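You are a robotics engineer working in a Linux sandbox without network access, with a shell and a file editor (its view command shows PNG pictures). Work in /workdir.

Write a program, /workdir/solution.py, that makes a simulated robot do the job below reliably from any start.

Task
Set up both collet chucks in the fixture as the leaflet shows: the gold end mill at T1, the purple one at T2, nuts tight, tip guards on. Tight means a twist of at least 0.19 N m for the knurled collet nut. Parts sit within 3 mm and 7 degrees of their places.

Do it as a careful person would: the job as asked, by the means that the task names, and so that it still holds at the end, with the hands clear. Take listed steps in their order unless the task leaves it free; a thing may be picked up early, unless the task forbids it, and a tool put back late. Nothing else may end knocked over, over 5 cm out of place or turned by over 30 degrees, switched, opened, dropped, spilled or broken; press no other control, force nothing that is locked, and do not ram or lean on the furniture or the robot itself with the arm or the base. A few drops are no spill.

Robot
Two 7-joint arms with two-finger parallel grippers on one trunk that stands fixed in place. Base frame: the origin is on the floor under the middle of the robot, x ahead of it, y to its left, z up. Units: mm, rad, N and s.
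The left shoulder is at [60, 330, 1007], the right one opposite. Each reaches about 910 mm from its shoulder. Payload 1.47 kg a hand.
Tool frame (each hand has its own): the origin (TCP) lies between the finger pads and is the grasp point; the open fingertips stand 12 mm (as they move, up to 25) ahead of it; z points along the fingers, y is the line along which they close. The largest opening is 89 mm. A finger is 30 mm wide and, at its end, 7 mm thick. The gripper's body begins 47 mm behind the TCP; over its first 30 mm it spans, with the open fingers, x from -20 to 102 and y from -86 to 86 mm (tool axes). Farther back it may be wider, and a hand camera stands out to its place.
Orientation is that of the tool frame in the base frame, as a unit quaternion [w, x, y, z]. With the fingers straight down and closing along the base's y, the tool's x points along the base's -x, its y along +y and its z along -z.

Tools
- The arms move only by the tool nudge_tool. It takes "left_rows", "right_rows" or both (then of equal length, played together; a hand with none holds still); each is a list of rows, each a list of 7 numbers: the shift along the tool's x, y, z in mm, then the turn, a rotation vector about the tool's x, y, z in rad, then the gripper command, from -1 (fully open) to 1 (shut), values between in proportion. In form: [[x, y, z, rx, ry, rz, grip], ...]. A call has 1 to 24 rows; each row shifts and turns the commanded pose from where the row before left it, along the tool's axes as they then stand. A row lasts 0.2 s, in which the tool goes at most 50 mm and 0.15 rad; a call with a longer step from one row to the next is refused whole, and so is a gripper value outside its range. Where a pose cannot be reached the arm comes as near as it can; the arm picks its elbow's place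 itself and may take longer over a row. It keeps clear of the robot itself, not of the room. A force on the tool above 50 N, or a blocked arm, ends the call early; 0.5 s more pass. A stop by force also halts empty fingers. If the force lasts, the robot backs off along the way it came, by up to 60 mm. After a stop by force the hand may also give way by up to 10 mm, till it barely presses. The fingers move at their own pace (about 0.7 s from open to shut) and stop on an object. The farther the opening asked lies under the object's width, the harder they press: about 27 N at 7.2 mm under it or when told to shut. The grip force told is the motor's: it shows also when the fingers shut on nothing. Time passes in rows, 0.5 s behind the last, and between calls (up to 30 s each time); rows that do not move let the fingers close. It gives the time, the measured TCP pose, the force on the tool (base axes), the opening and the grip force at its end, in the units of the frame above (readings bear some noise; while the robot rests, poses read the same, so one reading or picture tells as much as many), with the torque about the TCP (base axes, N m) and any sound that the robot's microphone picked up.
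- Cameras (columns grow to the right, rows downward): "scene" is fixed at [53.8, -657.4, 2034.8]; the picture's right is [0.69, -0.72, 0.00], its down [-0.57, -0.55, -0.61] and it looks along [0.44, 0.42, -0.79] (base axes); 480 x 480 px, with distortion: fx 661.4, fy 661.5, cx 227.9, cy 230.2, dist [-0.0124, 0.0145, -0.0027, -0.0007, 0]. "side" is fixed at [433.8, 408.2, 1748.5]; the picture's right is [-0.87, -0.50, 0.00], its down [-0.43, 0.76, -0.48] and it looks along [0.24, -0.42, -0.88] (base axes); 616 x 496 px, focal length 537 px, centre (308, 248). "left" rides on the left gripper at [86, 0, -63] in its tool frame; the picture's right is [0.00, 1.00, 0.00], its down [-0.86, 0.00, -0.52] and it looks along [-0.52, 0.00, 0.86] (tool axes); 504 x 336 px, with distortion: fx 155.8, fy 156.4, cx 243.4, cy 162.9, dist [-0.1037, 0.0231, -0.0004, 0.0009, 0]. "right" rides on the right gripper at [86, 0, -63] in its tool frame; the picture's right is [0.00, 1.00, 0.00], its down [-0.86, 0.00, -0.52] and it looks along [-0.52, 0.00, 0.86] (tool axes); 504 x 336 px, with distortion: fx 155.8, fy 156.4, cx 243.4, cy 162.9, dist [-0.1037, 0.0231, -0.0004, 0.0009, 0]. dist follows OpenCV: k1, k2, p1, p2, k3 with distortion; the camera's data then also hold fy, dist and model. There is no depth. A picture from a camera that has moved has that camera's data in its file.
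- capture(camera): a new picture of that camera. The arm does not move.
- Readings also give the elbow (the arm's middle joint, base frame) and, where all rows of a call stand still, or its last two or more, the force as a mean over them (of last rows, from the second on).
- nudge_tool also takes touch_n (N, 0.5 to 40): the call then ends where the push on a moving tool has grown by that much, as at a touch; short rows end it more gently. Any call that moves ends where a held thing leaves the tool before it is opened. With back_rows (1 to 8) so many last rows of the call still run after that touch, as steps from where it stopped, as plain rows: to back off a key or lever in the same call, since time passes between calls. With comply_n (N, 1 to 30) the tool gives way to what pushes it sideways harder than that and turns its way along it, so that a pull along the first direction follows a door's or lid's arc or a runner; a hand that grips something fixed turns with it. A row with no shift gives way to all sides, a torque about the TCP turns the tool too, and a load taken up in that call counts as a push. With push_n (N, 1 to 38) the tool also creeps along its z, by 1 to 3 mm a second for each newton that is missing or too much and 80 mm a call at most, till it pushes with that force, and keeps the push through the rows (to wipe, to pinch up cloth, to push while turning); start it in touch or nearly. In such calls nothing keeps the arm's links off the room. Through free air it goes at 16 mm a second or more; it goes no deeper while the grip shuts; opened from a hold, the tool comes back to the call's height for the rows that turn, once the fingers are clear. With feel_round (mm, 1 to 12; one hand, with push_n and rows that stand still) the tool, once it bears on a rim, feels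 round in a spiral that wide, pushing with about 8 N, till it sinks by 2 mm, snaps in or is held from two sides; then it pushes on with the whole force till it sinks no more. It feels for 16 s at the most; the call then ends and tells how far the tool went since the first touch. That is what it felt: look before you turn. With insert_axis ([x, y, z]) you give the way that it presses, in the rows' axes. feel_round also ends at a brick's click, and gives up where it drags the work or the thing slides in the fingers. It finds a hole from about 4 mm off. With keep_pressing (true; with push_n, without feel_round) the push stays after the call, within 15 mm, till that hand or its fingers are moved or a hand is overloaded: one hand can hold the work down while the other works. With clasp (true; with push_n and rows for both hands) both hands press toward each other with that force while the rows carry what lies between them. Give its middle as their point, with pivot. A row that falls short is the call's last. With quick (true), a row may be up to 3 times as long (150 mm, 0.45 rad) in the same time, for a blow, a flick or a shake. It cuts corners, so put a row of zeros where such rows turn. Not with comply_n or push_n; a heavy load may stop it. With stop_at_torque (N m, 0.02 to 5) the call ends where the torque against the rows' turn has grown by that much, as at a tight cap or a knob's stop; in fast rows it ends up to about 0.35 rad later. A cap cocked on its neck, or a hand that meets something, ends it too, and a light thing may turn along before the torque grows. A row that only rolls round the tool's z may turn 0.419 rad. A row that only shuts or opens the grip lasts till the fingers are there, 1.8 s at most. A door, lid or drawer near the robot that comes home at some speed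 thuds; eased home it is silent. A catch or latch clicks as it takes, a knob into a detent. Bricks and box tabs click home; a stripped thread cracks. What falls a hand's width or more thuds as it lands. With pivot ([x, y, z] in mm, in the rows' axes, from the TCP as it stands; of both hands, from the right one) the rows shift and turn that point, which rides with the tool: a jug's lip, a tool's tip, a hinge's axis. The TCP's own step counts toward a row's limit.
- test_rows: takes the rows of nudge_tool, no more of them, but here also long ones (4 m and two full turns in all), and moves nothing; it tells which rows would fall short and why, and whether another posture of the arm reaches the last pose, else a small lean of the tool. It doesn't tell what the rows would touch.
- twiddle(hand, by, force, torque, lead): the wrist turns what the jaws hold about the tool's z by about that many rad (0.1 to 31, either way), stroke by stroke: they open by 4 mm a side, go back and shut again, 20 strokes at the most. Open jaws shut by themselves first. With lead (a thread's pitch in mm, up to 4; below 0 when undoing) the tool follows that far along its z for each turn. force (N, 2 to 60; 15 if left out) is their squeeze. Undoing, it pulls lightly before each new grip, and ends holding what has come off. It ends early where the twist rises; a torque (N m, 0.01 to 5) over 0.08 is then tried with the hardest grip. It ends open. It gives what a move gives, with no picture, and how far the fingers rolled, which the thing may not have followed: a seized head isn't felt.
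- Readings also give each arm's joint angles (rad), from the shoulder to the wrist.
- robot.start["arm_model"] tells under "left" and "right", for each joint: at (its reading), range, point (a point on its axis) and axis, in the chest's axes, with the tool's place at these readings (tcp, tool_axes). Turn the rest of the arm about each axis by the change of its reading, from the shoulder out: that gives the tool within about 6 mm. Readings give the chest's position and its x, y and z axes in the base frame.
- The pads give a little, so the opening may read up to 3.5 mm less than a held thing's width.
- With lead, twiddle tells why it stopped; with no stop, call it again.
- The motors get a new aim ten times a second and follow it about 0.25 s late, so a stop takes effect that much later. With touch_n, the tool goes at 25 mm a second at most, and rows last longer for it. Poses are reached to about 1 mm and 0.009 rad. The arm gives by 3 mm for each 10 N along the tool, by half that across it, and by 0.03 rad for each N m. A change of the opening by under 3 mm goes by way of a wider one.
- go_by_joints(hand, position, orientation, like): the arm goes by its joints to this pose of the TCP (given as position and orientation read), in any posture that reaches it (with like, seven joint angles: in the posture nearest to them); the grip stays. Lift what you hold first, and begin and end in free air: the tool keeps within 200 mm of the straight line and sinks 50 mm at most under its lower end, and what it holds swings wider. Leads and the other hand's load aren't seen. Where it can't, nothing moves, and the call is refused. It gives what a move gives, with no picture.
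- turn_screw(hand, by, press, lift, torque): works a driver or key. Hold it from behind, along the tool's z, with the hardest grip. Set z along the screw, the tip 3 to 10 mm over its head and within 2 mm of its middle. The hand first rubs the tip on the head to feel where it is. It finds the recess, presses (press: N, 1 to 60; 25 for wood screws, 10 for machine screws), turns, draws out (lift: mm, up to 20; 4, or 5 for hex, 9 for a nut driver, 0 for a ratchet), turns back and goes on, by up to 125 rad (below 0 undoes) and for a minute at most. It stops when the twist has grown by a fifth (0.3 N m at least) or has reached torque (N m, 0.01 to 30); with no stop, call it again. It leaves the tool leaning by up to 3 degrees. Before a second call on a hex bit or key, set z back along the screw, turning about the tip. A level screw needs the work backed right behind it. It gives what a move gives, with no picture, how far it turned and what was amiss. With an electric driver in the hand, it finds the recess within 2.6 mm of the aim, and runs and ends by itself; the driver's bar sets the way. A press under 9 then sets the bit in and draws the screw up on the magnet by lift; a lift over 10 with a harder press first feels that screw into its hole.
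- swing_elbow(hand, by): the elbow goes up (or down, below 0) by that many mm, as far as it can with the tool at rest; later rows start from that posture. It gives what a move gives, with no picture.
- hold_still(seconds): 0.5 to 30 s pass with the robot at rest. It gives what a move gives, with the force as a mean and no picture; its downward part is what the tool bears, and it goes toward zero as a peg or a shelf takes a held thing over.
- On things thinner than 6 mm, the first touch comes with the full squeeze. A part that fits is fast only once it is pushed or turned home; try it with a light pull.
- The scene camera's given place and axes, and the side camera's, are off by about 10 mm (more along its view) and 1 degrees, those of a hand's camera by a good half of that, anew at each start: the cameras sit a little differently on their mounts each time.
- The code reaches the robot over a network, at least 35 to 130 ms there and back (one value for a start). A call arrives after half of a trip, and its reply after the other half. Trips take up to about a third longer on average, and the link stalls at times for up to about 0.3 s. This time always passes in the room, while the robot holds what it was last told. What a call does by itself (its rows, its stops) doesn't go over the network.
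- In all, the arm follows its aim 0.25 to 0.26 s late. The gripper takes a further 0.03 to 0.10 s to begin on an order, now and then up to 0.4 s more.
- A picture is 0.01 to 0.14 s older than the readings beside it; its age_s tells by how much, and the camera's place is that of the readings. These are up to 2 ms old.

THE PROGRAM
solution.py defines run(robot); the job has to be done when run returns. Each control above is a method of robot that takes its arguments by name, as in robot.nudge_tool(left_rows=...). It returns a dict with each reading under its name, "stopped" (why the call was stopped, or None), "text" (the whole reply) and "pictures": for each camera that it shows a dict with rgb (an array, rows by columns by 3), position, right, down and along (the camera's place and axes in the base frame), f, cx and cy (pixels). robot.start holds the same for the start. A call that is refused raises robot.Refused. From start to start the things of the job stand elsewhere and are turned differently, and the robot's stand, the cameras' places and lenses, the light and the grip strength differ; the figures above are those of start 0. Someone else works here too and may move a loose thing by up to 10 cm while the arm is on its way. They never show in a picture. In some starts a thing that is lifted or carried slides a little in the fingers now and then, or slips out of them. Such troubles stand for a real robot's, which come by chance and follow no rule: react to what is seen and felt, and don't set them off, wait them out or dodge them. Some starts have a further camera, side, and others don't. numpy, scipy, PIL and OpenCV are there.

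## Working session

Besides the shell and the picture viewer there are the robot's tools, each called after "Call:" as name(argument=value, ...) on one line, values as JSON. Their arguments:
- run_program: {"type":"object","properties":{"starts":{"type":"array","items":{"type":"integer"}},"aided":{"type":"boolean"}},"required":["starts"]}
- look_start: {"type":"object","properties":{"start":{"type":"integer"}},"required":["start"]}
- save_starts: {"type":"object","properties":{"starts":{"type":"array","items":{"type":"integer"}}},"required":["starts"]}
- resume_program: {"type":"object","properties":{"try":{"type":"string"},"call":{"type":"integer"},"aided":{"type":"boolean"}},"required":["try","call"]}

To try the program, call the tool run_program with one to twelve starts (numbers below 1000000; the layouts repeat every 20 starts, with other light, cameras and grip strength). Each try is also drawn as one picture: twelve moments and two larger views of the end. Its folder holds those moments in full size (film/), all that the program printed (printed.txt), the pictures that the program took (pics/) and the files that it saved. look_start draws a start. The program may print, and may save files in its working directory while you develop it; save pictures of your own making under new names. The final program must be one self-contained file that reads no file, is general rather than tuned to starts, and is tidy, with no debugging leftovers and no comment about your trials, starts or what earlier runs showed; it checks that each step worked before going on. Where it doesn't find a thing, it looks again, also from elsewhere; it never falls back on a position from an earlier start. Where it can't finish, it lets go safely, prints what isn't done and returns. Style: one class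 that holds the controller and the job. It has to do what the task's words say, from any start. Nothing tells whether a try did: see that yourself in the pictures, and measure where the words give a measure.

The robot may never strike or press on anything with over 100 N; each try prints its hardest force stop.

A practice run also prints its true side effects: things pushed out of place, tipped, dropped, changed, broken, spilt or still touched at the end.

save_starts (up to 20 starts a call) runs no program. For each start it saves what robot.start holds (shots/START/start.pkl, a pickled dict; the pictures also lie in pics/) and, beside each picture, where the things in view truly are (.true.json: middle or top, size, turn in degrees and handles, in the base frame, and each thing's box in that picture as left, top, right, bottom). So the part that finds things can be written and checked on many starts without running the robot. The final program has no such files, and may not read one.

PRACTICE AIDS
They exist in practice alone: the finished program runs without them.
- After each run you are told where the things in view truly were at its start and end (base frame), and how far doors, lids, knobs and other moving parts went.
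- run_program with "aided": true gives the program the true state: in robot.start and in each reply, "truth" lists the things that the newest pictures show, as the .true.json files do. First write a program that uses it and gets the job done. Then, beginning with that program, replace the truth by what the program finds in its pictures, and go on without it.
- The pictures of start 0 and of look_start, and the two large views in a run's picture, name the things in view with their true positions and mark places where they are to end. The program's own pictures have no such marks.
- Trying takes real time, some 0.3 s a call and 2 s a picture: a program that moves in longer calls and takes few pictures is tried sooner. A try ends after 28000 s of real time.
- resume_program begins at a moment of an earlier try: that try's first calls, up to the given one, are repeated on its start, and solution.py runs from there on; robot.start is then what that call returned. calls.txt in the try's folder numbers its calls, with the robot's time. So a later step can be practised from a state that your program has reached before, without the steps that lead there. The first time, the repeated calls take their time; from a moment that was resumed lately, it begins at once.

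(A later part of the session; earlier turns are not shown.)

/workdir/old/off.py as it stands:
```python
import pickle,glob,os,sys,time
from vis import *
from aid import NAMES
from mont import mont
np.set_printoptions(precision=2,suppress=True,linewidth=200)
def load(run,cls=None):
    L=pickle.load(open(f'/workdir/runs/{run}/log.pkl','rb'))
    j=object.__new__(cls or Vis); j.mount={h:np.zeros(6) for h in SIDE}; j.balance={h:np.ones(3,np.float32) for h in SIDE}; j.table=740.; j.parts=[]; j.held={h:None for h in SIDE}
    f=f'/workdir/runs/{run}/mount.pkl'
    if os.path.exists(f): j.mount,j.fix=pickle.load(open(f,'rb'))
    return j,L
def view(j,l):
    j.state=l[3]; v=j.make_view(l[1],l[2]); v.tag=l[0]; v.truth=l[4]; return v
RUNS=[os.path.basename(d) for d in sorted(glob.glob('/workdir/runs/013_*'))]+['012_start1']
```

```bash
cd /workdir && sed -n 330,900p sol.py
```

```text
        return rise

    def raised(self, pose, gap=OPEN):
        return lift(self.headroom([pose], self.hand_points(gap))) @ pose

    def route(self, end):
        """Waypoints that lead up, across at the lowest height that clears everything, and down."""
        start = self.arm.aim
        level = max(start[2, 3], end[2, 3])
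        corners = [lift(level - pose[2, 3]) @ pose for pose in (start, end)]
        rise = self.headroom([corners[0], *line(*corners, 12.0, 0.1)], self.outline())
        return [lift(rise) @ corner for corner, base in zip(corners, (start, end)) if level + rise > base[2, 3] + 0.5] + [end]

    def travel(self, end):
        self.go(*self.route(end), stride=30 if self.load else 45, trust=0.7)
        self.check_load()

    # ------------------------------------------------------------------ vision

    def look(self):
        """A picture from the working hand's camera, with its colours balanced on the green table."""
        arm = self.arm
        picture = self.robot.capture(camera=arm.name)['pictures'][arm.name]
        rgb = picture['rgb'].astype(np.float32)
        green = (rgb[..., 1] > 1.12 * rgb[..., 0]) & (rgb[..., 1] > 1.02 * rgb[..., 2]) & (rgb[..., 1] > 40)
        if green.sum() > 3000:
            arm.balance = TABLE_GREEN / np.median(rgb[green], axis=0)
        u, _, vt = np.linalg.svd(np.array([picture['right'], picture['down'], picture['along']], float).T)
        view = Record(arm=arm, camera=frame(picture['position'], u @ vt), dist=np.array(picture.get('dist', np.zeros(5)), float),
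                      matrix=np.array([[picture['f'], 0, picture['cx']], [0, picture.get('fy', picture['f']), picture['cy']], [0, 0, 1]]),
                      rgb=cv2.GaussianBlur(rgb * arm.balance.astype(np.float32), (0, 0), 0.5))
        self.mark_hand(view)
        self.read_colours(view)
        return view

    @staticmethod
    def project(view, points, mount=None):
        camera = stepped(view.camera, view.arm.mount if mount is None else mount)
        local = (points - camera[:3, 3]) @ camera[:3, :3]
        x, y = local[:, :2].T / np.maximum(local[:, 2], 1.0)
        k1, k2, p1, p2, k3 = view.dist
        r2 = np.minimum(x * x + y * y, 4.0)
        radial = 1 + r2 * (k1 + r2 * (k2 + r2 * k3))
        bent = np.c_[x * radial + 2 * p1 * x * y + p2 * (r2 + 2 * x * x), y * radial + p1 * (r2 + 2 * y * y) + 2 * p2 * x * y]
        return np.clip(bent * view.matrix.diagonal()[:2] + view.matrix[:2, 2], -2000, 2000)

    @staticmethod
    def on_level(view, pixels, height):
        """Where the rays through the pixels meet a level."""
        camera = stepped(view.camera, view.arm.mount)
        flat = cv2.undistortPointsIter(np.array(pixels, float).reshape(-1, 1, 2), view.matrix, view.dist, None, None,
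                                       (cv2.TERM_CRITERIA_COUNT, 30, 0)).reshape(-1, 2)
        rays = np.c_[flat, np.ones(len(flat))] @ camera[:3, :3].T
        return camera[:3, 3] + rays * ((height - camera[2, 3]) / np.minimum(rays[:, 2:], -1e-3))

    def mark_hand(self, view):
        """Marks where the hand leaves the picture open."""
        inner = self.gap() / 2
        tip, knuckle_y, knuckle_z = self.finger_geometry(self.gap())
        finger = [box((-15, 15), (inner, inner + 7), (tip, tip - 16)), box((-15, 15), (inner, inner + 13), (tip - 15, tip - 45)),
                  np.vstack([box((-14, 14), (inner, inner + 20), (tip - 42, tip - 65)),
                             box((-12, 12), (knuckle_y, inner), (knuckle_z, -75))])]
        hidden = np.zeros(view.rgb.shape[:2], np.uint8)
        for points in [box((-22, 24), (-54, 54), (-46, -52))] + [piece * (1, side, 1) for piece in finger for side in (-1, 1)]:
            cv2.fillConvexPoly(hidden, cv2.convexHull(self.project(view, apply(self.pose(), points)).round().astype(np.int32)), 1)
        view.open = 1.0 - cv2.dilate(hidden, np.ones((3, 3), np.uint8)).astype(np.float32)

    @staticmethod
    def read_colours(view):
        """Notes how much each pixel looks like a thing and like each colour, and where the bench is."""
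        r, g, b = cv2.split(view.rgb)
        total = r + g + b + 30
        green, warm, light = (2 * g - r - b) / total, (r - b) / total, (r + g + b) / 350
        thing = 1 - soft(green, 0.085, 0.07) * soft(-warm, -0.04, 0.08) * soft(warm, -0.12, 0.06) * soft(light, 0.4, 0.2)
        purple = soft(0.5 * warm - green, 0.03, 0.08)
        yellow, blue = soft(warm, 0.11, 0.16), soft(-warm - 0.5 * green, 0.12, 0.16) * (1 - purple)
        plain = thing * (1 - yellow) * (1 - blue) * (1 - purple)
        likeness = {
            'yellow': 2 * yellow - 1, 'blue': 2 * blue - 1, 'purple': 1.6 * purple - 0.3,
            'yellow ring': 0.6 * thing + 1.2 * soft(warm, 0.1, 0.18) - 0.8,
            'blue ring': 0.6 * thing + 1.2 * soft(-warm - 0.5 * green, 0.06, 0.14) * (1 - purple) - 0.8,
            'steel': 0.3 * thing + 0.6 * plain - 0.3, 'hole': 1.2 * soft(-light, -0.75, 0.5) - 0.6,
            'dark': 2 * plain * soft(-light, -1.05, 0.5) - 1, 'white': 2 * plain * soft(light, 0.8, 0.5) - 1,
            'bright': plain * (0.3 + 1.4 * soft(light, 0.75, 0.4)) - 0.7,
            'paper': thing * (1 + soft(light, 0.8, 0.5)) - 1, 'seen': np.ones_like(thing)}
        bench = np.zeros(thing.shape, np.uint8)
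        bare = cv2.findNonZero(cv2.erode((thing < 0.3).astype(np.uint8), np.ones((5, 5), np.uint8)))
        if bare is not None:
            cv2.fillConvexPoly(bench, cv2.convexHull(bare), 1)
        view.thing, view.bench, view.likeness = thing, bench * view.open, np.dstack([likeness[colour] for colour in COLOURS])

    def paint(self, view, shape, pose, canvas, corner=(0, 0), zoom=1.0):
        """Draws a shape at a pose, each piece with the number of its colour, the far ones first."""
        eye = (view.camera[:3, 3] - pose[:3, 3]) @ pose[:3, 2]
        pixels = ((self.project(view, apply(pose, shape.points)) - corner + 0.5) * zoom * 16 - 8).astype(np.int32)
        for k in np.argsort(-np.abs(shape.levels - eye)):
            rows, colour, facing = shape.pieces[k]
            if facing * (eye - shape.levels[k]) >= 0:
                cv2.fillConvexPoly(canvas, cv2.convexHull(pixels[rows]), colour, cv2.LINE_8, 4)
        return canvas

    def unexplained(self, view, known):
        """The part of the bench in a picture that no known thing covers."""
        covered = np.zeros(view.bench.shape, np.uint8)
        for thing in known:
            self.paint(view, thing.kind.shape, thing.pose, covered)
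        return view.bench * (covered == 0)

    def matcher(self, views, shape, pose, slack, known=None):
        """A function that tells how well the shape fits the pictures at poses near this one: score and area seen.

        With a list of known things, only the bench between them counts.
        """
        windows = []
        for view in views:
            pixels = self.project(view, (apply(pose, shape.points[::3])[:, None] + box(*[(-slack, slack)] * 3)).reshape(-1, 3))
            low, high = np.clip([pixels.min(0) - 2, pixels.max(0) + 3], 0, view.open.shape[::-1]).astype(int)
            if min(high - low) > 4:
                zoom, crop = max(1, min(4, int(150 / max(high - low)))), np.s_[low[1]:high[1], low[0]:high[0]]
                counts = view.open if known is None else self.unexplained(view, known)
                maps = [cv2.resize(plane * counts[crop] / zoom ** 2, None, fx=zoom, fy=zoom)
                        for plane in np.moveaxis(view.likeness[crop], 2, 0)]
                windows.append((view, low, zoom, np.array([0 * maps[0], *maps])))

        def match(trial):
            score = area = 0.0
            for view, corner, zoom, maps in windows:
                colours = self.paint(view, shape, trial, np.zeros(maps.shape[1:], np.uint8), corner, zoom).ravel()
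                inside, flat = np.flatnonzero(colours), maps.reshape(len(maps), -1)
                score += flat[colours[inside], inside].sum()
                area += flat[-1, inside].sum()
            return score, area
        return match

    def fit_shape(self, views, shape, pose, free, first=4.0, last=0.2, known=None):
        """Climbs from a pose to the best fit along the free axes, in strides from first to last."""
        match = self.matcher(views, shape, pose, 3 * first, known)
        middle = shape.points.mean(0)
        lever = np.linalg.norm(shape.points - middle, axis=1).max()
        best, stride = match(pose), first
        while stride >= last:
            improved = False
            for axis in free:
                for step in np.outer((stride, -stride), np.eye(6)[axis]):
                    centre = apply(pose, middle)
                    trial = stepped(frame(centre), step / (1, 1, 1, lever, lever, lever)) @ frame(-centre) @ pose
                    result = match(trial)
                    if result[0] > best[0]:
                        pose, best, improved = trial, result, True
                        break
            stride /= 1 if improved else 2
        return Record(pose=pose, score=best[0], area=best[1], quality=best[0] / (best[1] + 5))

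    def spots(self, view, colour, height, known, least):
        """Where the three largest unexplained patches of a colour lie, if they are at that height."""
        mask = (view.likeness[..., COLOURS.index(colour)] > 0) & (self.unexplained(view, known) > 0)
        _, _, stats, centres = cv2.connectedComponentsWithStats(
            cv2.erode(mask.astype(np.uint8), np.ones((2, 2), np.uint8)), connectivity=4)
        order = [k for k in 1 + np.argsort(-stats[1:, cv2.CC_STAT_AREA])[:3] if stats[k, cv2.CC_STAT_AREA] >= least]
        return self.on_level(view, centres[order], height) if order else np.zeros((0, 3))

    # ------------------------------------------------------------- calibration

    def find_fixture(self, views):
        """The fixture's rough pose, from its blue plate as the two cameras see it."""
        sight_lines = [[(view.camera[:3, 3], point) for point in self.spots(view, 'blue', 0, (), 30)] for view in views]
        found = []
        for (eye_a, a), (eye_b, b) in itertools.product(*sight_lines):
            (s, t), *_ = np.linalg.lstsq(np.c_[a - eye_a, eye_b - b], eye_b - eye_a, rcond=None)
            point = eye_a + s * (a - eye_a)
            if np.linalg.norm(point - eye_b - t * (b - eye_b)) < 40 and s > 0.1:
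                found += [self.fit_shape(views, FIXTURE.shape, frame(point - 20 * UP) @ spin(angle), (X, Y, Z, YAW), 16, 0.5, ())
                          for angle in (0, 45, 90, 135)]
        best = max(found, key=lambda sighting: sighting.score, default=None)
        return best.pose if best and best.quality > 0.2 else None

    @staticmethod
    def rims(fixture):
        """Points on the inner and outer rims of both sockets, clear of the keys, with their tangents."""
        angles = np.radians(np.r_[np.arange(32, 149, 4), np.arange(212, 329, 4)])
        points = [ring(radius, FIXTURE.height, angles) + (side * SOCKET_SPACING / 2, 0, 0)
                  for side in (1, -1) for radius in (32.2, 17.6)]
        tangents = [ring(way, 0, angles + np.pi / 2) for way in (-1, 1, -1, 1)]
        return apply(fixture, np.vstack(points)), np.vstack(tangents) @ fixture[:3, :3].T

    def edges(self, view, points, tangents, window):
        """The strongest bright-to-dark edge across each point: its pixel, the normal there, and whether it is usable."""
        pixels = self.project(view, points)
        along = self.project(view, points + 0.1 * tangents) - pixels
        normals = np.c_[along[:, 1], -along[:, 0]] / (np.linalg.norm(along, axis=1)[:, None] + 1e-9)
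        offsets = np.arange(-window - 0.5, window + 0.51, 0.25)
        samples = (pixels[:, None] + normals[:, None] * offsets[:, None]).astype(np.float32)
        profile = cv2.remap(view.rgb, samples, None, cv2.INTER_CUBIC)
        change, offsets = profile[:, 4:] - profile[:, :-4], offsets[2:-2]
        contrast = np.linalg.norm(change, axis=2) * (change[..., 0] < 0)
        best = np.argmax(contrast * np.exp(-(offsets / window) ** 2 / 3), axis=1)
        near = np.abs(offsets - offsets[best][:, None]) < 0.8
        weights = near * np.maximum(contrast - 0.7 * contrast[np.arange(len(best)), best][:, None], 0) + 1e-9
        found = pixels + normals * ((weights @ offsets) / weights.sum(1))[:, None]
        usable = cv2.remap(view.open, pixels[None].astype(np.float32), None, cv2.INTER_LINEAR)[0] > 0.9
        return found, normals, usable & (contrast.max(1) > 8)

    def fit_rims(self, views, level_known=False):
        """Fits the fixture's pose and the camera's true seat on the hand to the socket rims. Returns the share that fits."""
        arm = self.arm
        for window in (9, 7, 5, 4, 3, 2, 2, 1.5, 1.5):
            found = [self.edges(view, *self.rims(arm.fixture), window) for view in views]

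            def misses(values):
                points = self.rims(arm.fixture @ frame(values[:3]) @ spin(values[3]))[0]
                pixels = np.concatenate([((self.project(view, points[ok], values[4:]) - edge[ok]) * normals[ok]).sum(1)
                                         for view, (edge, normals, ok) in zip(views, found)])
                damped = np.sign(pixels) * np.sqrt(np.log1p((pixels / max(0.3, window / 5)) ** 2))
                return np.r_[damped, values[4:7] / 3, values[7:] / 0.005, values[2] * 100 * level_known]

            result = least_squares(misses, np.r_[np.zeros(4), arm.mount], x_scale='jac', max_nfev=12)
            arm.fixture, arm.mount = arm.fixture @ frame(result.x[:3]) @ spin(result.x[3]), result.x[4:]
        return np.mean(np.abs(result.fun) < 1)

    def feel_level(self):
        """Corrects the fixture's height by touching the nearer socket's rim with the shut fingertips."""
        socket = min((self.socket(station)[:3, 3] for station in (0, 1)), key=lambda point: np.linalg.norm(point - self.arm.shoulder))
        azimuth = heading(self.arm.fixture[:3, 1] * np.sign(self.arm.fixture[0, 1]))
        edge = np.array([-FINGER_HALF_WIDTH, 0, self.finger_geometry(0)[0]])
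        pose = tool_at(socket, azimuth, 26)
        pose = frame(socket + spin(azimuth)[:3, 0] * -25 - apply(pose, edge)) @ pose
        self.set_opening(0)
        self.travel(lift(20) @ pose)
        self.go(lift(8) @ pose, stride=6)
        if not self.touch(lift(-9) @ pose, 3, stride=1):
            raise Setback('the socket could not be felt')
        self.arm.fixture = lift(apply(self.pose(), edge)[2] - socket[2]) @ self.arm.fixture
        self.withdraw()

    def calibrate(self):
        """Measures the fixture from several sides, and turns its frame so that x points to T1 with its yellow label."""
        arm, views = self.arm, []
        for height in (180, 200):
            rim = arm.fixture[:3, 3] + FIXTURE.height * UP
            for turn, back, aside in ((-50, 25, 0), (-15, 30, 90), (0, 130, 0), (20, 30, -90), (55, 25, 0)):
                self.travel(self.viewpoint(rim, (-back, -arm.side * aside, height), 31, arm.side * turn))
< truncated lines 242-297 >
...e_stock(views)

    def take_stock(self, views):
        del self.furniture[1:]
        self.loose = [part for part in self.loose if part.perched]
        for kind in (LEAFLET, CHUCK_STAND, MILL_STAND):
            self.find_furnishing(views, kind)
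        self.accept([self.in_stand(views, kind, stand.pose @ frame(place))
                     for stand in self.furniture[1:] for place in stand.kind.places for kind in stand.kind.holds])
        while self.missing():
            kinds = {kind.name: kind for kind in self.missing()}.values()
            if not self.accept([self.on_table(views, kind, point, self.known()) for point in self.leftovers(views) for kind in kinds]):
                break

    def known(self, without=None):
        return [thing for thing in self.furniture + self.loose + self.fitted if thing is not without]

    def missing(self):
        kinds = list(PARTS)
        for part in self.loose + self.fitted:
            kinds.remove(part.kind)
        return kinds

    def find_furnishing(self, views, kind):
        known = self.known()
        points = [point for view in views for point in self.spots(view, kind.colour, self.table + kind.height / 2, known, 150)]
        points = [point for k, point in enumerate(points) if all(np.linalg.norm(point - other) > 40 for other in points[:k])]
        found = [self.fit_shape(views, kind.shape, frame(point - UP * kind.height / 2) @ spin(angle), (X, Y, YAW), 16, 4, known)
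                 for point in points for angle in ((-135, -90, -45) if kind is LEAFLET else (0, 45, 90, 135))]
        best = max(found, key=lambda sighting: sighting.score, default=None)
        if best and best.quality > 0.3:
            self.furniture.append(Record(kind=kind, pose=self.fit_shape(views, kind.shape, best.pose, (X, Y, YAW), 2, 0.25, known).pose))

    def leftovers(self, views):
        """Places on the bench where the views agree on something that is not known yet."""
        xs, ys = np.arange(-300, 240, 3.0), np.arange(-600, 600, 3.0)
        clear = [cv2.erode(self.unexplained(view, self.known()), np.ones((3, 3), np.uint8)) for view in views]
        weight = 0
        for height in (33, 18, 5):
            grid, seen, filled = box(xs, ys, [height]) + self.arm.fixture[:3, 3], 0, 0
            for view, counts in zip(views, clear):
                pixels = self.project(view, grid).astype(np.float32).reshape(len(xs), len(ys), 2)
                seen = seen + cv2.remap(counts, pixels, None, cv2.INTER_LINEAR)
                filled = filled + cv2.remap(counts * view.thing, pixels, None, cv2.INTER_LINEAR)
            weight = np.maximum(weight, filled * (filled > 0.7 * seen) * (seen > (0.9 if height < 10 else 1.9)))
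        count, labels = cv2.connectedComponents(cv2.morphologyEx((weight > 0).astype(np.uint8), cv2.MORPH_OPEN, np.ones((2, 2), np.uint8)))
        patches = sorted((weight.ravel() * (labels.ravel() == k) for k in range(1, count)), key=np.sum, reverse=True)
        points, columns = [np.average(grid, 0, patch) for patch in patches if patch.sum() > 8], self.obstacles()
        return [point for point in points if self.clearance(point[None], columns) > 3][:14]

    def best_views(self, views, point, known=()):
        """The two nearest views in which a point is not hidden."""
        def rank(view):
            pixel = self.project(view, point[None])[None].astype(np.float32)
            hidden = cv2.remap(self.unexplained(view, known), pixel, None, cv2.INTER_LINEAR)[0, 0] < 0.5
            return hidden, np.linalg.norm(view.camera[:3, 3] - point)
        return sorted(views, key=rank)[:2]

    def in_stand(self, views, kind, pose):
        found = self.fit_shape(self.best_views(views, apply(pose, UP * kind.height)), kind.crown, pose, (X, Y), 2)
        return Record(kind=kind, posture='in stand', perched=False, **vars(found))

    def on_table(self, views, kind, point, known, postures=('upright', 'lying')):
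        """The best fit of a kind of part near a point on the table."""
        spot, found = frame((*point[:2], self.table)), []
        views = self.best_views(views, point, known)
        for posture in postures:
            if posture == 'lying':
                poses = [spot @ lift(kind.bed) @ spin(angle, kind.lean) @ lift(-kind.height / 2) for angle in range(0, 360, 20)]
                pose, free = max(poses, key=self.matcher(views, kind.shape, poses[0], kind.height / 2, known)), (X, Y, YAW)
            else:
                pose, free = spot if posture == 'upright' else spot @ lift(kind.height) @ spin(0, 180), (X, Y)
            found.append(Record(kind=kind, posture=posture, perched=False,
                                **vars(self.fit_shape(views, kind.shape, pose, free, 4, 0.5, known))))
        return max(found, key=lambda sighting: sighting.score * (1.1 if sighting.posture == 'upright' else 1))

    def accept(self, sightings):
        """Takes the best sightings as the parts that are missing, one for each place. Returns whether there were any."""
        before = len(self.loose)
        for sighting in sorted(sightings, key=lambda sighting: -sighting.score):
            apart = all(np.linalg.norm(self.middle(sighting) - self.middle(part)) > 0.4 * part.kind.height + sighting.kind.radius
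                        for part in self.loose[before:])
            if apart and sighting.kind in self.missing() and self.convincing(sighting):
                self.loose.append(sighting)
        return len(self.loose) > before

    @staticmethod
    def middle(part):
        return apply(part.pose, UP * part.kind.height / 2)

    @staticmethod
    def convincing(sighting):
        return sighting.area > 20 and sighting.quality > 0.13

    def look_round(self, point):
        """Two close pictures of a point, from its left and its right."""
        tilt, views = np.clip(np.linalg.norm((point - self.arm.shoulder)[:2]) / 10 - 46, 6, 30), []
        for side in (self.arm.side, -self.arm.side):
            self.travel(self.viewpoint(point, (-115 * np.tan(np.radians(tilt - 13)), side * 95, 115), tilt, side * 6))
            views.append(self.look())
        return views

    def examine(self, part):
        """Looks closely how a part stands or lies on the table."""
        point = self.middle(part)
        self.use_nearest(point)
        found = self.on_table(self.look_round(point), part.kind, point, self.known(without=part), ('upright', 'inverted', 'lying'))
        if not self.convincing(found):
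            raise Setback('the %s is no longer where it was' % part.kind.name)
        part.pose, part.posture = found.pose, found.posture

    def refine(self, part):
        """Measures a loose part anew from where the hand is. Returns the shift in its place."""
        views, before = [self.look()], part.pose
        if part.posture == 'in stand' or part.perched:
            found = self.fit_shape(views, part.kind.crown, before, (X, Y))
        else:
            found = self.fit_shape(views, part.kind.shape, before, (X, Y, YAW) if part.posture == 'lying' else (X, Y))
        found.kind, shift = part.kind, found.pose @ np.linalg.inv(before)
        if not self.convincing(found) or np.linalg.norm(self.middle(found) - self.middle(part)) > 10:
            raise Setback('the %s is no longer where it was' % part.kind.name)
        part.pose = found.pose
        return shift

    def inspect(self, kind, pose):
        """Looks from two sides for a part that should stand at a pose on a station. Returns where it stands, if it does."""
        views = self.look_round(apply(pose, UP * kind.height))
        found = max((self.fit_shape(views, kind.crown, lift(height) @ pose, (X, Y, Z), 2) for height in np.linspace(0, kind.entry / 2, 3)),
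                    key=lambda sighting: sighting.score)
        found.kind = kind
        return found.pose if self.convincing(found) else None

    # ---------------------------------------------------------------- planning

    def socket(self, station, arm=None):
        """The middle of the rim of T1 (station 0) or T2 (station 1), as an arm has measured it."""
        return (arm or self.arm).fixture @ frame(((0.5 - station) * SOCKET_SPACING, 0, FIXTURE.height))

    def strain(self, arm, pose):
        """How awkward a tool pose is for an arm; infinite where the wrist is out of reach."""
        axis = pose[:3, 2]
        reach = pose[:3, 3] - 247 * axis - arm.shoulder + np.outer((0, 100), UP)
        across = reach - np.outer(reach @ axis, axis)
        stretch = np.linalg.norm(reach - 76 * across / np.linalg.norm(across, axis=1)[:, None], axis=1).max()
        twist = abs(wrap(heading(pose[:3, 1]) + 90 - self.bearing(pose[:3, 3], arm)))
        if stretch > LONGEST_STRETCH:
            return np.inf
        return (max(stretch - 600, 0) / 20) ** 2 + (twist / 50) ** 2 + max(-arm.side * pose[1, 3], 0) / 40

    def grasps(self, arm, part):
        """Tool poses that would hold a part, each with the cost of its tilt."""
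        point = apply(part.pose, UP * part.kind.grip)
        return [(tool_at(point, self.bearing(point, arm) + turn, tilt), (tilt - 24) / 8)
                for tilt in (24, 28, 32, 36, 42) for turn in range(-90, 91, 10)]

    @staticmethod
    def slope(hold):
        """The tilt that the tool has when the part that it holds is upright."""
        return np.degrees(np.arctan2(hold[0, 2], -hold[2, 2]))

    def placing(self, hold, foot, azimuth, lean=0.0):
        """The tool pose that puts the held part's foot at a point, with the part leaning towards the azimuth."""
        pose = tool_at(foot, azimuth, self.slope(hold) - lean)
        return frame(foot - (pose @ hold)[:3, 3]) @ pose

    def plan(self, part, station):
        """The best arm, grasp and final tool pose for bringing a part to its seat."""
        columns, points, plans = self.obstacles(without=part), self.hand_points(part.kind.width + 20), []
        for arm in self.arms:
            seat = apply(self.socket(station, arm), UP * part.kind.seat)
            for grasp, cost in self.grasps(arm, part):
                place = self.placing(np.linalg.inv(grasp) @ part.pose, seat, self.bearing(seat, arm))
                cost += self.strain(arm, grasp) + self.strain(arm, place)
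                room = self.clearance(apply(grasp, points), columns) if np.isfinite(cost) else 0
                if room > 2:
                    plans.append(Record(cost=cost + (max(22 - room, 0) / 6) ** 2, arm=arm, grasp=grasp, place=place))
        for plan in sorted(plans, key=lambda plan: plan.cost)[:25]:
            self.use(plan.arm)
            if self.in_reach([lift(80) @ plan.grasp, plan.grasp, lift(130) @ plan.grasp, lift(125) @ plan.place, plan.place]):
                return plan
        raise Setback('there is no way to grasp the ' + part.kind.name)

    # ---------------------------------------------------------------- handling

    def check_load(self):
        if self.load and self.gap() < self.load.kind.width - 4:
            raise Setback('the %s slipped out of the fingers' % self.load.kind.name)

    def close_on(self, kind):
        self.set_opening(0)
        if abs(self.gap() - kind.width) > 3:
            self.set_opening(kind.width + 20)
            raise Setback('the fingers missed the ' + kind.name)

    def pick(self, part, grasp):
        """Comes down on a part, measuring it on the way, and grips it."""
        self.travel(self.raised(lift(55) @ grasp))
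        grasp = self.refine(part) @ grasp
        self.set_opening(part.kind.width + 20)
        self.go(self.raised(lift(25) @ grasp, self.arm.opening), stride=15)
        grasp = self.refine(part) @ grasp
        self.go(grasp, stride=5, touch_n=10)
        if np.linalg.norm(apply(self.refine(part), grasp[:3, 3]) - grasp[:3, 3]) > 3:
            raise Setback('the %s is moving' % part.kind.name)
        self.close_on(part.kind)
        part.grasp, part.hold = self.pose(), np.linalg.inv(self.pose()) @ part.pose
        part.hold[1, 3] = 0
        self.load = part

    def release(self):
        """Lets the held part go and draws the hand up."""
        kind, self.load = self.load.kind, None
        self.set_opening(kind.width + 16)
        self.withdraw()

    def withdraw(self):
        self.go(self.raised(lift(20) @ self.arm.aim), stride=15)
        self.set_opening(OPEN)

    def insert(self, station):
        """Lowers the held part onto its station by touch, feeling round for the way in if it meets a rim."""
        part, kind = self.load, self.load.kind
        seat = apply(self.socket(station), UP * kind.seat)
        place = self.placing(part.hold, seat, self.bearing(seat))
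        self.travel(lift(kind.entry + 22) @ place)
        self.go(lift(kind.entry + 16) @ place, stride=4)
        self.touch(lift(-8) @ place, 12)
        if self.pose()[2, 3] - place[2, 3] > kind.entered:
            self.play([self.arm.aim] * 2, trust=1, feel_round=4, push_n=10, insert_axis=(-self.arm.aim[2, :3]).tolist())
            self.check_load()
        if self.pose()[2, 3] - place[2, 3] > kind.entered + 8 * (kind is NUT):
            raise Setback('the %s did not go in' % kind.name)

    def let_go(self):
        """After a setback, puts what the hand still holds back where it was, and draws the hand up."""
        part = self.load
        try:
            if part:
                self.check_load()
                self.travel(lift(self.headroom([part.grasp], self.outline())) @ part.grasp)
                self.touch(lift(-3) @ part.grasp, 8)
        except Setback:
            part.perched = False
        if part:
            self.release()
        else:
            self.withdraw()

    # ------------------------------------------------------------------- steps

    def fit(self, kind, station):
        """Brings a part of this kind to its station, and looks whether it sits there."""
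        parts = [part for part in self.loose if part.kind is kind]
        if not parts:
            raise Setback('no %s was found' % kind.name)
        part = min(parts, key=lambda part: np.linalg.norm(self.middle(part) - self.socket(station)[:3, 3]))
        if part.posture != 'in stand' and not part.perched:
            self.examine(part)
        self.pick(part, self.plan(part, station).grasp)
        try:
            self.insert(station)
            self.release()
        except Setback as setback:
            self.report(setback)
            self.let_go()
        seat = self.socket(station) @ lift(kind.seat)
        pose = self.inspect(kind, seat)
        if pose is None:
            raise Setback('the %s is not on its station' % kind.name)
        part.pose, part.perched = pose, True
        if np.linalg.norm(pose[:3, 3] - seat[:3, 3]) > (12 if kind is CHUCK else 4):
            raise Setback('the %s does not sit right' % kind.name)
        part.station, part.pose = station, seat
        self.loose = [other for other in self.loose if other is not part]
        self.fitted.append(part)
```

```bash
cd /workdir && cat harness.py off.py ed.py sheet.py; ls runs | tail -20
```

```text
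import pickle, traceback, time, sys
from off import *
np.set_printoptions(precision=1,suppress=True,linewidth=200)
def short(k): return ''.join(w[0] for w in k.name.split())
TRUE_INSPECT=True
class Dev(ChuckSetter):
    def __init__(s,r):
        super().__init__(r); s.log=[]; s.T=[]; s.depth=[]; s.out=open('dev.txt','w',buffering=1); s.ncall=0
        real=r
        class Proxy:
            def __getattr__(p,n):
                f=getattr(real,n)
                if n in('start','Refused'): return f
                def call(**k):
                    o=f(**k); s.ncall+=1
                    if n=='capture': s.last=o
                    if n=='nudge_tool':
                        heard=[l for l in o['text'].split('\n') if 'heard' in l]
                        if heard: s.say('   ',heard)
                        if 'feel_round' in k: s.say('    FEEL',str(o['stopped'])[:100],[l[:200] for l in o['text'].split('\n') if 'first touch' in l or 'felt' in l])
                    return o
                return call
        s.robot=Proxy()
    def say(s,*a): print(*a,file=s.out)
    def report(s,t): s.say('  SETBACK',str(t)[:200],'t',s.state['t'],'call',s.ncall,s.reading('joint angles'),s.gap())
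    def look(s):
        v=super().look(); s.T=s.last.get('truth') or []
        fr=sys._getframe(1); names=[]
        while fr and len(names)<3:
            if fr.f_code.co_filename.endswith('sol.py'): names.append(fr.f_code.co_name)
            fr=fr.f_back
        s.log.append((' '.join(names[::-1])+' '+getattr(s,'cur',''),s.arm.name,s.last['pictures'][s.arm.name],{k:v for k,v in s.state.items() if k not in('pictures','truth')},s.T))
        return v
    def err(s,kind,pose):
        m=apply(pose,UP*kind.height/2); c=[t for t in s.T if NAMES.get(t['name']) is kind]
        if not c: return 'no truth'
        t=min(c,key=lambda t:np.linalg.norm(t['centre']-m)); return 'err %s tilt %s yaw %.0f'%(m-t['centre'],t['tilt'],t['yaw'])
    def convincing(s,x):
        s.lastq=(x.quality,x.area,x.pose); return ChuckSetter.convincing(x)
    def fit_rims(s,views,level_known=False):
        q=super().fit_rims(views,level_known); s.say('rims',s.arm.name,'%.2f'%q,s.arm.fixture[:3,3],'%.1f'%heading(s.arm.fixture[:3,0]),s.arm.mount[:3],s.arm.mount[3:]*1000); return q
    def take_stock(s,views):
        super().take_stock(views)
        try: s.say('stock #%d'%len(s.log),stock_errors(s,s.log[-4:]))
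        except Exception: s.say('stock',[(p.kind.name,p.posture,s.middle(p)) for p in s.loose])
    def persist(s,step,*a):
        s.cur=short(a[0]) if len(a)>1 else ''
        s.say('STEP',step.__name__,s.cur,a[-1],'t',s.state['t'],'call',s.ncall); return super().persist(step,*a)
    def examine(s,part):
        try: super().examine(part)
        finally: s.say('  examine #%d'%len(s.log),part.posture,'q%.2f'%s.lastq[0],s.err(part.kind,part.pose))
    def refine(s,part):
        try: return super().refine(part)
        finally: s.say('  refine #%d'%(len(s.log)-1),'q%.2f a%d'%s.lastq[:2],s.err(part.kind,s.lastq[2]))
    def inspect(s,kind,pose):
        p=super().inspect(kind,pose); q=s.lastq
        s.say('  inspect #%d'%len(s.log),short(kind),'q%.2f a%d'%q[:2],'off',q[2][:3,3]-pose[:3,3],'seat',s.err(kind,pose))
        if TRUE_INSPECT:
            m=apply(pose,UP*kind.height/2); c=[t for l in s.log[-2:] for t in l[4] if NAMES.get(t['name']) is kind and np.hypot(*(t['centre']-m)[:2])<15]
            return frame(np.array(c[0]['centre'])-UP*kind.height/2+[0,0,s.table-740]) if c else None
        return p
    def plan(s,part,station):
        p=super().plan(part,station)
        s.say('  plan',s.middle(part),p.arm.name,'cost %.1f az %.0f->%.0f tilt %.0f->%.0f'%(p.cost,heading(p.grasp[:3,1])+90,heading(p.place[:3,1])+90,s.slope(np.linalg.inv(p.grasp)),s.slope(np.linalg.inv(p.place))),'call',s.ncall); return p
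    def touch(s,end,force,stride=2.5):
        try: return super().touch(end,force,stride)
        finally: s.say('  touch over end %s'%(s.pose()[:3,3]-end[:3,3]),str(s.state['stopped'])[:30],'F',s.reading('wrist_force'),'gap',s.gap(),'call',s.ncall)
    def release(s):
        s.say('  release foot',(s.pose()@s.load.hold)[:3,3],'gap',s.gap()); super().release()
    def stroke(s,station,*a):
        a0=heading(s.pose()[:3,1]); z0=s.pose()[2,3]; r=super().stroke(station,*a)
        if r or s.gap()<40: s.say('  stroke %.0f dz %.1f'%(wrap(heading(s.pose()[:3,1])-a0),s.pose()[2,3]-z0),str(s.state['stopped'])[:60],'twist %.2f'%ChuckSetter.twist(s,station),'F',s.reading('wrist_force'),'call',s.ncall)
        return r
    def twist(s,station):
        t=super().twist(station); s.out.write(' tw%.2f'%t+('\n' if t>NUT_TWIST else '')); return t
    def save(s):
        pickle.dump(s.log,open('log.pkl','wb'))
        pickle.dump(({a.name:a.mount for a in s.arms},{a.name:a.fixture for a in s.arms}),open('mount.pkl','wb'))
def run(robot,cls=Dev):
    j=cls(robot); t0=time.process_time()
    try: j.run()
    except Exception: j.say(traceback.format_exc()); print('CRASH')
    j.say('END t',j.state['t'],'calls',j.ncall,'pics',len(j.log),'cpu %.0f'%(time.process_time()-t0)); j.save()
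def resumed(robot,run,cls=Dev):
    """Dev object for a resumed try: calibration from the run, things from the truth."""
    j=cls.__new__(cls); st=robot.start
    class R0: start=Fake.start
    ChuckSetter.__init__(j,R0); arms=j.arms
    robot.start.setdefault('arm_model',Fake.start['arm_model'])
    cls.__init__(j,robot)
    m,fx=pickle.load(open(f'/workdir/runs/{run}/mount.pkl','rb'))
    for j.arm in j.arms:
        a=j.arm; a.mount=m[a.name]; a.fixture=fx[a.name]; a.aim=j.pose(); a.parked=np.linalg.norm(a.aim[:3,3]-j.home_pose()[:3,3])<5
        a.opening=0 if j.reading('grasp_force')>5 else min(j.gap()+.3,OPEN)
    j.arm=min(j.arms,key=lambda a:a.parked); j.furniture=[Record(kind=FIXTURE,pose=j.arm.fixture)]
    return j
import pickle,glob,os,sys,time,importlib
from sol import *
import sol
from mont import mont
np.set_printoptions(precision=2,suppress=True,linewidth=200)
NAMES={'collet chuck':CHUCK,'knurled collet nut':NUT,'yellow ringed collet':COLLETS[0],'blue ringed collet':COLLETS[1],'gold coated end mill':MILLS[0],'purple coated end mill':MILLS[1],'yellow tip guard':GUARDS[0],'blue tip guard':GUARDS[1]}
class Fake:
    start={'chest position':[0,0,1007.],'arm_model':{'left':{'point':[[60,330,0]]},'right':{'point':[[60,-330,0]]}}}
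    Refused=KeyError
    def capture(s,camera): return {'pictures':{camera:s.pic}}
def load(run,cls=None,calibrated=True):
    L=pickle.load(open(f'/workdir/runs/{run}/log.pkl','rb')); j=(cls or ChuckSetter)(Fake())
    f=f'/workdir/runs/{run}/mount.pkl'
    if calibrated and os.path.exists(f):
        m,fx=pickle.load(open(f,'rb'))
        for a in j.arms:
            a.mount=m[a.name]; x=fx[a.name]; a.fixture=x if np.ndim(x)==2 else frame(x[:3]-84*UP)@spin(x[3])
        j.furniture=[Record(kind=FIXTURE,pose=j.arms[0].fixture)]
    return j,L
def view(j,l):
    j.state=l[3]; j.arm=[a for a in j.arms if a.name==l[1]][0]; j.robot.pic=l[2]; v=ChuckSetter.look(j); v.tag=l[0]; v.truth=l[4]; return v
def truths(L,name):
    return list({tuple(t['centre']):t for l in L for t in (l[4] or []) if t['name']==name}.values())
def stock_errors(j,L):
    o=[]
    for t in j.furniture[1:]:
        n='collet chuck leaflet' if t.kind is LEAFLET else t.kind.name; u=truths(L,n)[-1]
        o.append('%s %.0f/%.0f'%(t.kind.name[:5],np.hypot(*(t.pose[:3,3]-u['centre'])[:2]),wrap(2*(heading(t.pose[:3,0])-u['yaw']))/2))
    for p in j.loose:
        n=[k for k,v in NAMES.items() if v is p.kind][0]; e=min([np.linalg.norm(j.middle(p)-u['centre']) for u in truths(L,n)] or [999])
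        o.append('%s%s %.1f q%.2f'%(''.join(w[0] for w in p.kind.name.split()),'' if p.posture in('upright','in stand') else '!'+p.posture,e,p.quality))
    return ' '.join(o)+(' MISSING %s'%[k.name for k in j.missing()] if j.missing() else '')
RUNS=[os.path.basename(d) for d in sorted(glob.glob('/workdir/runs/013_*'))]+['012_start1']
class Ed:
    def __init__(s,f='sol.py'): s.f=f; s.s=open(f).read()
    def rep(s,a,b,n=1):
        assert s.s.count(a)==n,(a,s.s.count(a)); s.s=s.s.replace(a,b)
    def between(s,a,b,new):
        assert s.s.count(a)==1,(a,s.s.count(a)); i=s.s.index(a); k=s.s.index(b,i+1); s.s=s.s[:i]+new+s.s[k:]
    def save(s): open(s.f,'w').write(s.s)
import sys,pickle,cv2,numpy as np
from mont import mont
def sheet(run,sel=None,out='v/a.png',cols=3,scale=1.2,crop=None):
    L=pickle.load(open(f'runs/{run}/log.pkl','rb')); ims=[]
    for i,l in enumerate(L):
        if sel is not None and i not in sel: continue
        im=l[2]['rgb'][...,::-1].copy()
        if crop: im=im[crop[1]:crop[3],crop[0]:crop[2]]
        im=cv2.resize(im,None,fx=scale,fy=scale,interpolation=cv2.INTER_CUBIC)
        cv2.putText(im,f'{i} {l[0]} {l[1]}',(4,14),0,0.5,(0,255,255),1); ims.append(im)
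    mont(ims,out,cols,1)
if __name__=='__main__':
    L=pickle.load(open(f'runs/{sys.argv[1]}/log.pkl','rb')); print([(i,l[0],l[1]) for i,l in enumerate(L)])
    sheet(sys.argv[1],eval(sys.argv[2]),cols=int(sys.argv[3]),scale=float(sys.argv[4]),crop=eval(sys.argv[5]) if len(sys.argv)>5 else None)
013_start12
013_start13
013_start2
013_start4
013_start5
013_start6
013_start7
013_start8
013_start9
014_start7
015_start10
016_start10
017_start10
017_start7
018_start7
019_start7
020_start7
021_start10
021_start7
021_start9
```

```bash
cd /workdir && sed -n 568,630p sol.py
```

```text
            rim = arm.fixture[:3, 3] + FIXTURE.height * UP
            for turn, back, aside in ((-50, 25, 0), (-15, 30, 90), (0, 130, 0), (20, 30, -90), (55, 25, 0)):
                self.travel(self.viewpoint(rim, (-back, -arm.side * aside, height), 31, arm.side * turn))
                views.append(self.look())
            arm.fixture = self.fit_shape(views, FIXTURE.shape, arm.fixture, (X, Y, Z, YAW), 8, 0.5).pose
            if self.fit_rims(views) > 0.5:
                break
        else:
            raise Setback('the sockets could not be measured')
        self.feel_level()
        self.fit_rims(views, level_known=True)
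        feet = [lift(-FIXTURE.height) @ self.socket(station) for station in (0, 1)]
        yellow = [sum(self.matcher(views, LABEL, foot, 0)(foot)) for foot in feet]
        if yellow[1] > yellow[0]:
            arm.fixture = arm.fixture @ spin(180)

    def get_bearings(self):
        for self.arm in self.arms:
            self.go_home()
        for shift in ((0, 0, 0), (60, -100, 30), (0, 60, 80)):
            views = []
            for self.arm in self.arms:
                self.go(frame(np.multiply(shift, (1, self.arm.side, 1))) @ self.home_pose())
                views.append(self.look())
                self.go_home()
            fixture = self.find_fixture(views)
            if fixture is not None:
                break
        else:
            raise Setback('the fixture was not found')
        for arm in self.arms:
            arm.fixture = fixture
        self.furniture = [Record(kind=FIXTURE, pose=fixture)]
        for arm in self.arms[::-1]:
            self.use(arm)
            self.calibrate()
        self.furniture[0].pose = self.arm.fixture

    # ------------------------------------------------------------------ survey

    def bearing(self, point, arm=None):
        return heading(point - (arm or self.arm).shoulder)

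    def viewpoint(self, point, offset, tilt, turn=0.0):
        """A tool pose whose camera is at an offset from a point: ahead, to the left and up, as the hand faces."""
        azimuth = self.bearing(point) + turn
        pose = tool_at(point, azimuth, tilt)
        pose[:3, 3] = point + spin(azimuth)[:3, :3] @ offset - pose[:3, :3] @ CAMERA
        return self.raised(pose)

    def survey(self, turn=0.0):
        """Looks over the whole bench with both hands, and finds the stands and the loose parts anew."""
        views = []
        for arm in sorted(self.arms, key=lambda arm: arm is not self.arm):
            self.use(arm)
            for back, aside in ((40, 90), (120, 260)):
                self.travel(self.viewpoint(arm.fixture[:3, 3] + (-back, arm.side * aside, 0), (0, 0, 320), 26, turn))
                views.append(self.look())
        self.take_stock(views)

    def take_stock(self, views):
        del self.furniture[1:]
        self.loose = [part for part in self.loose if part.perched]
```

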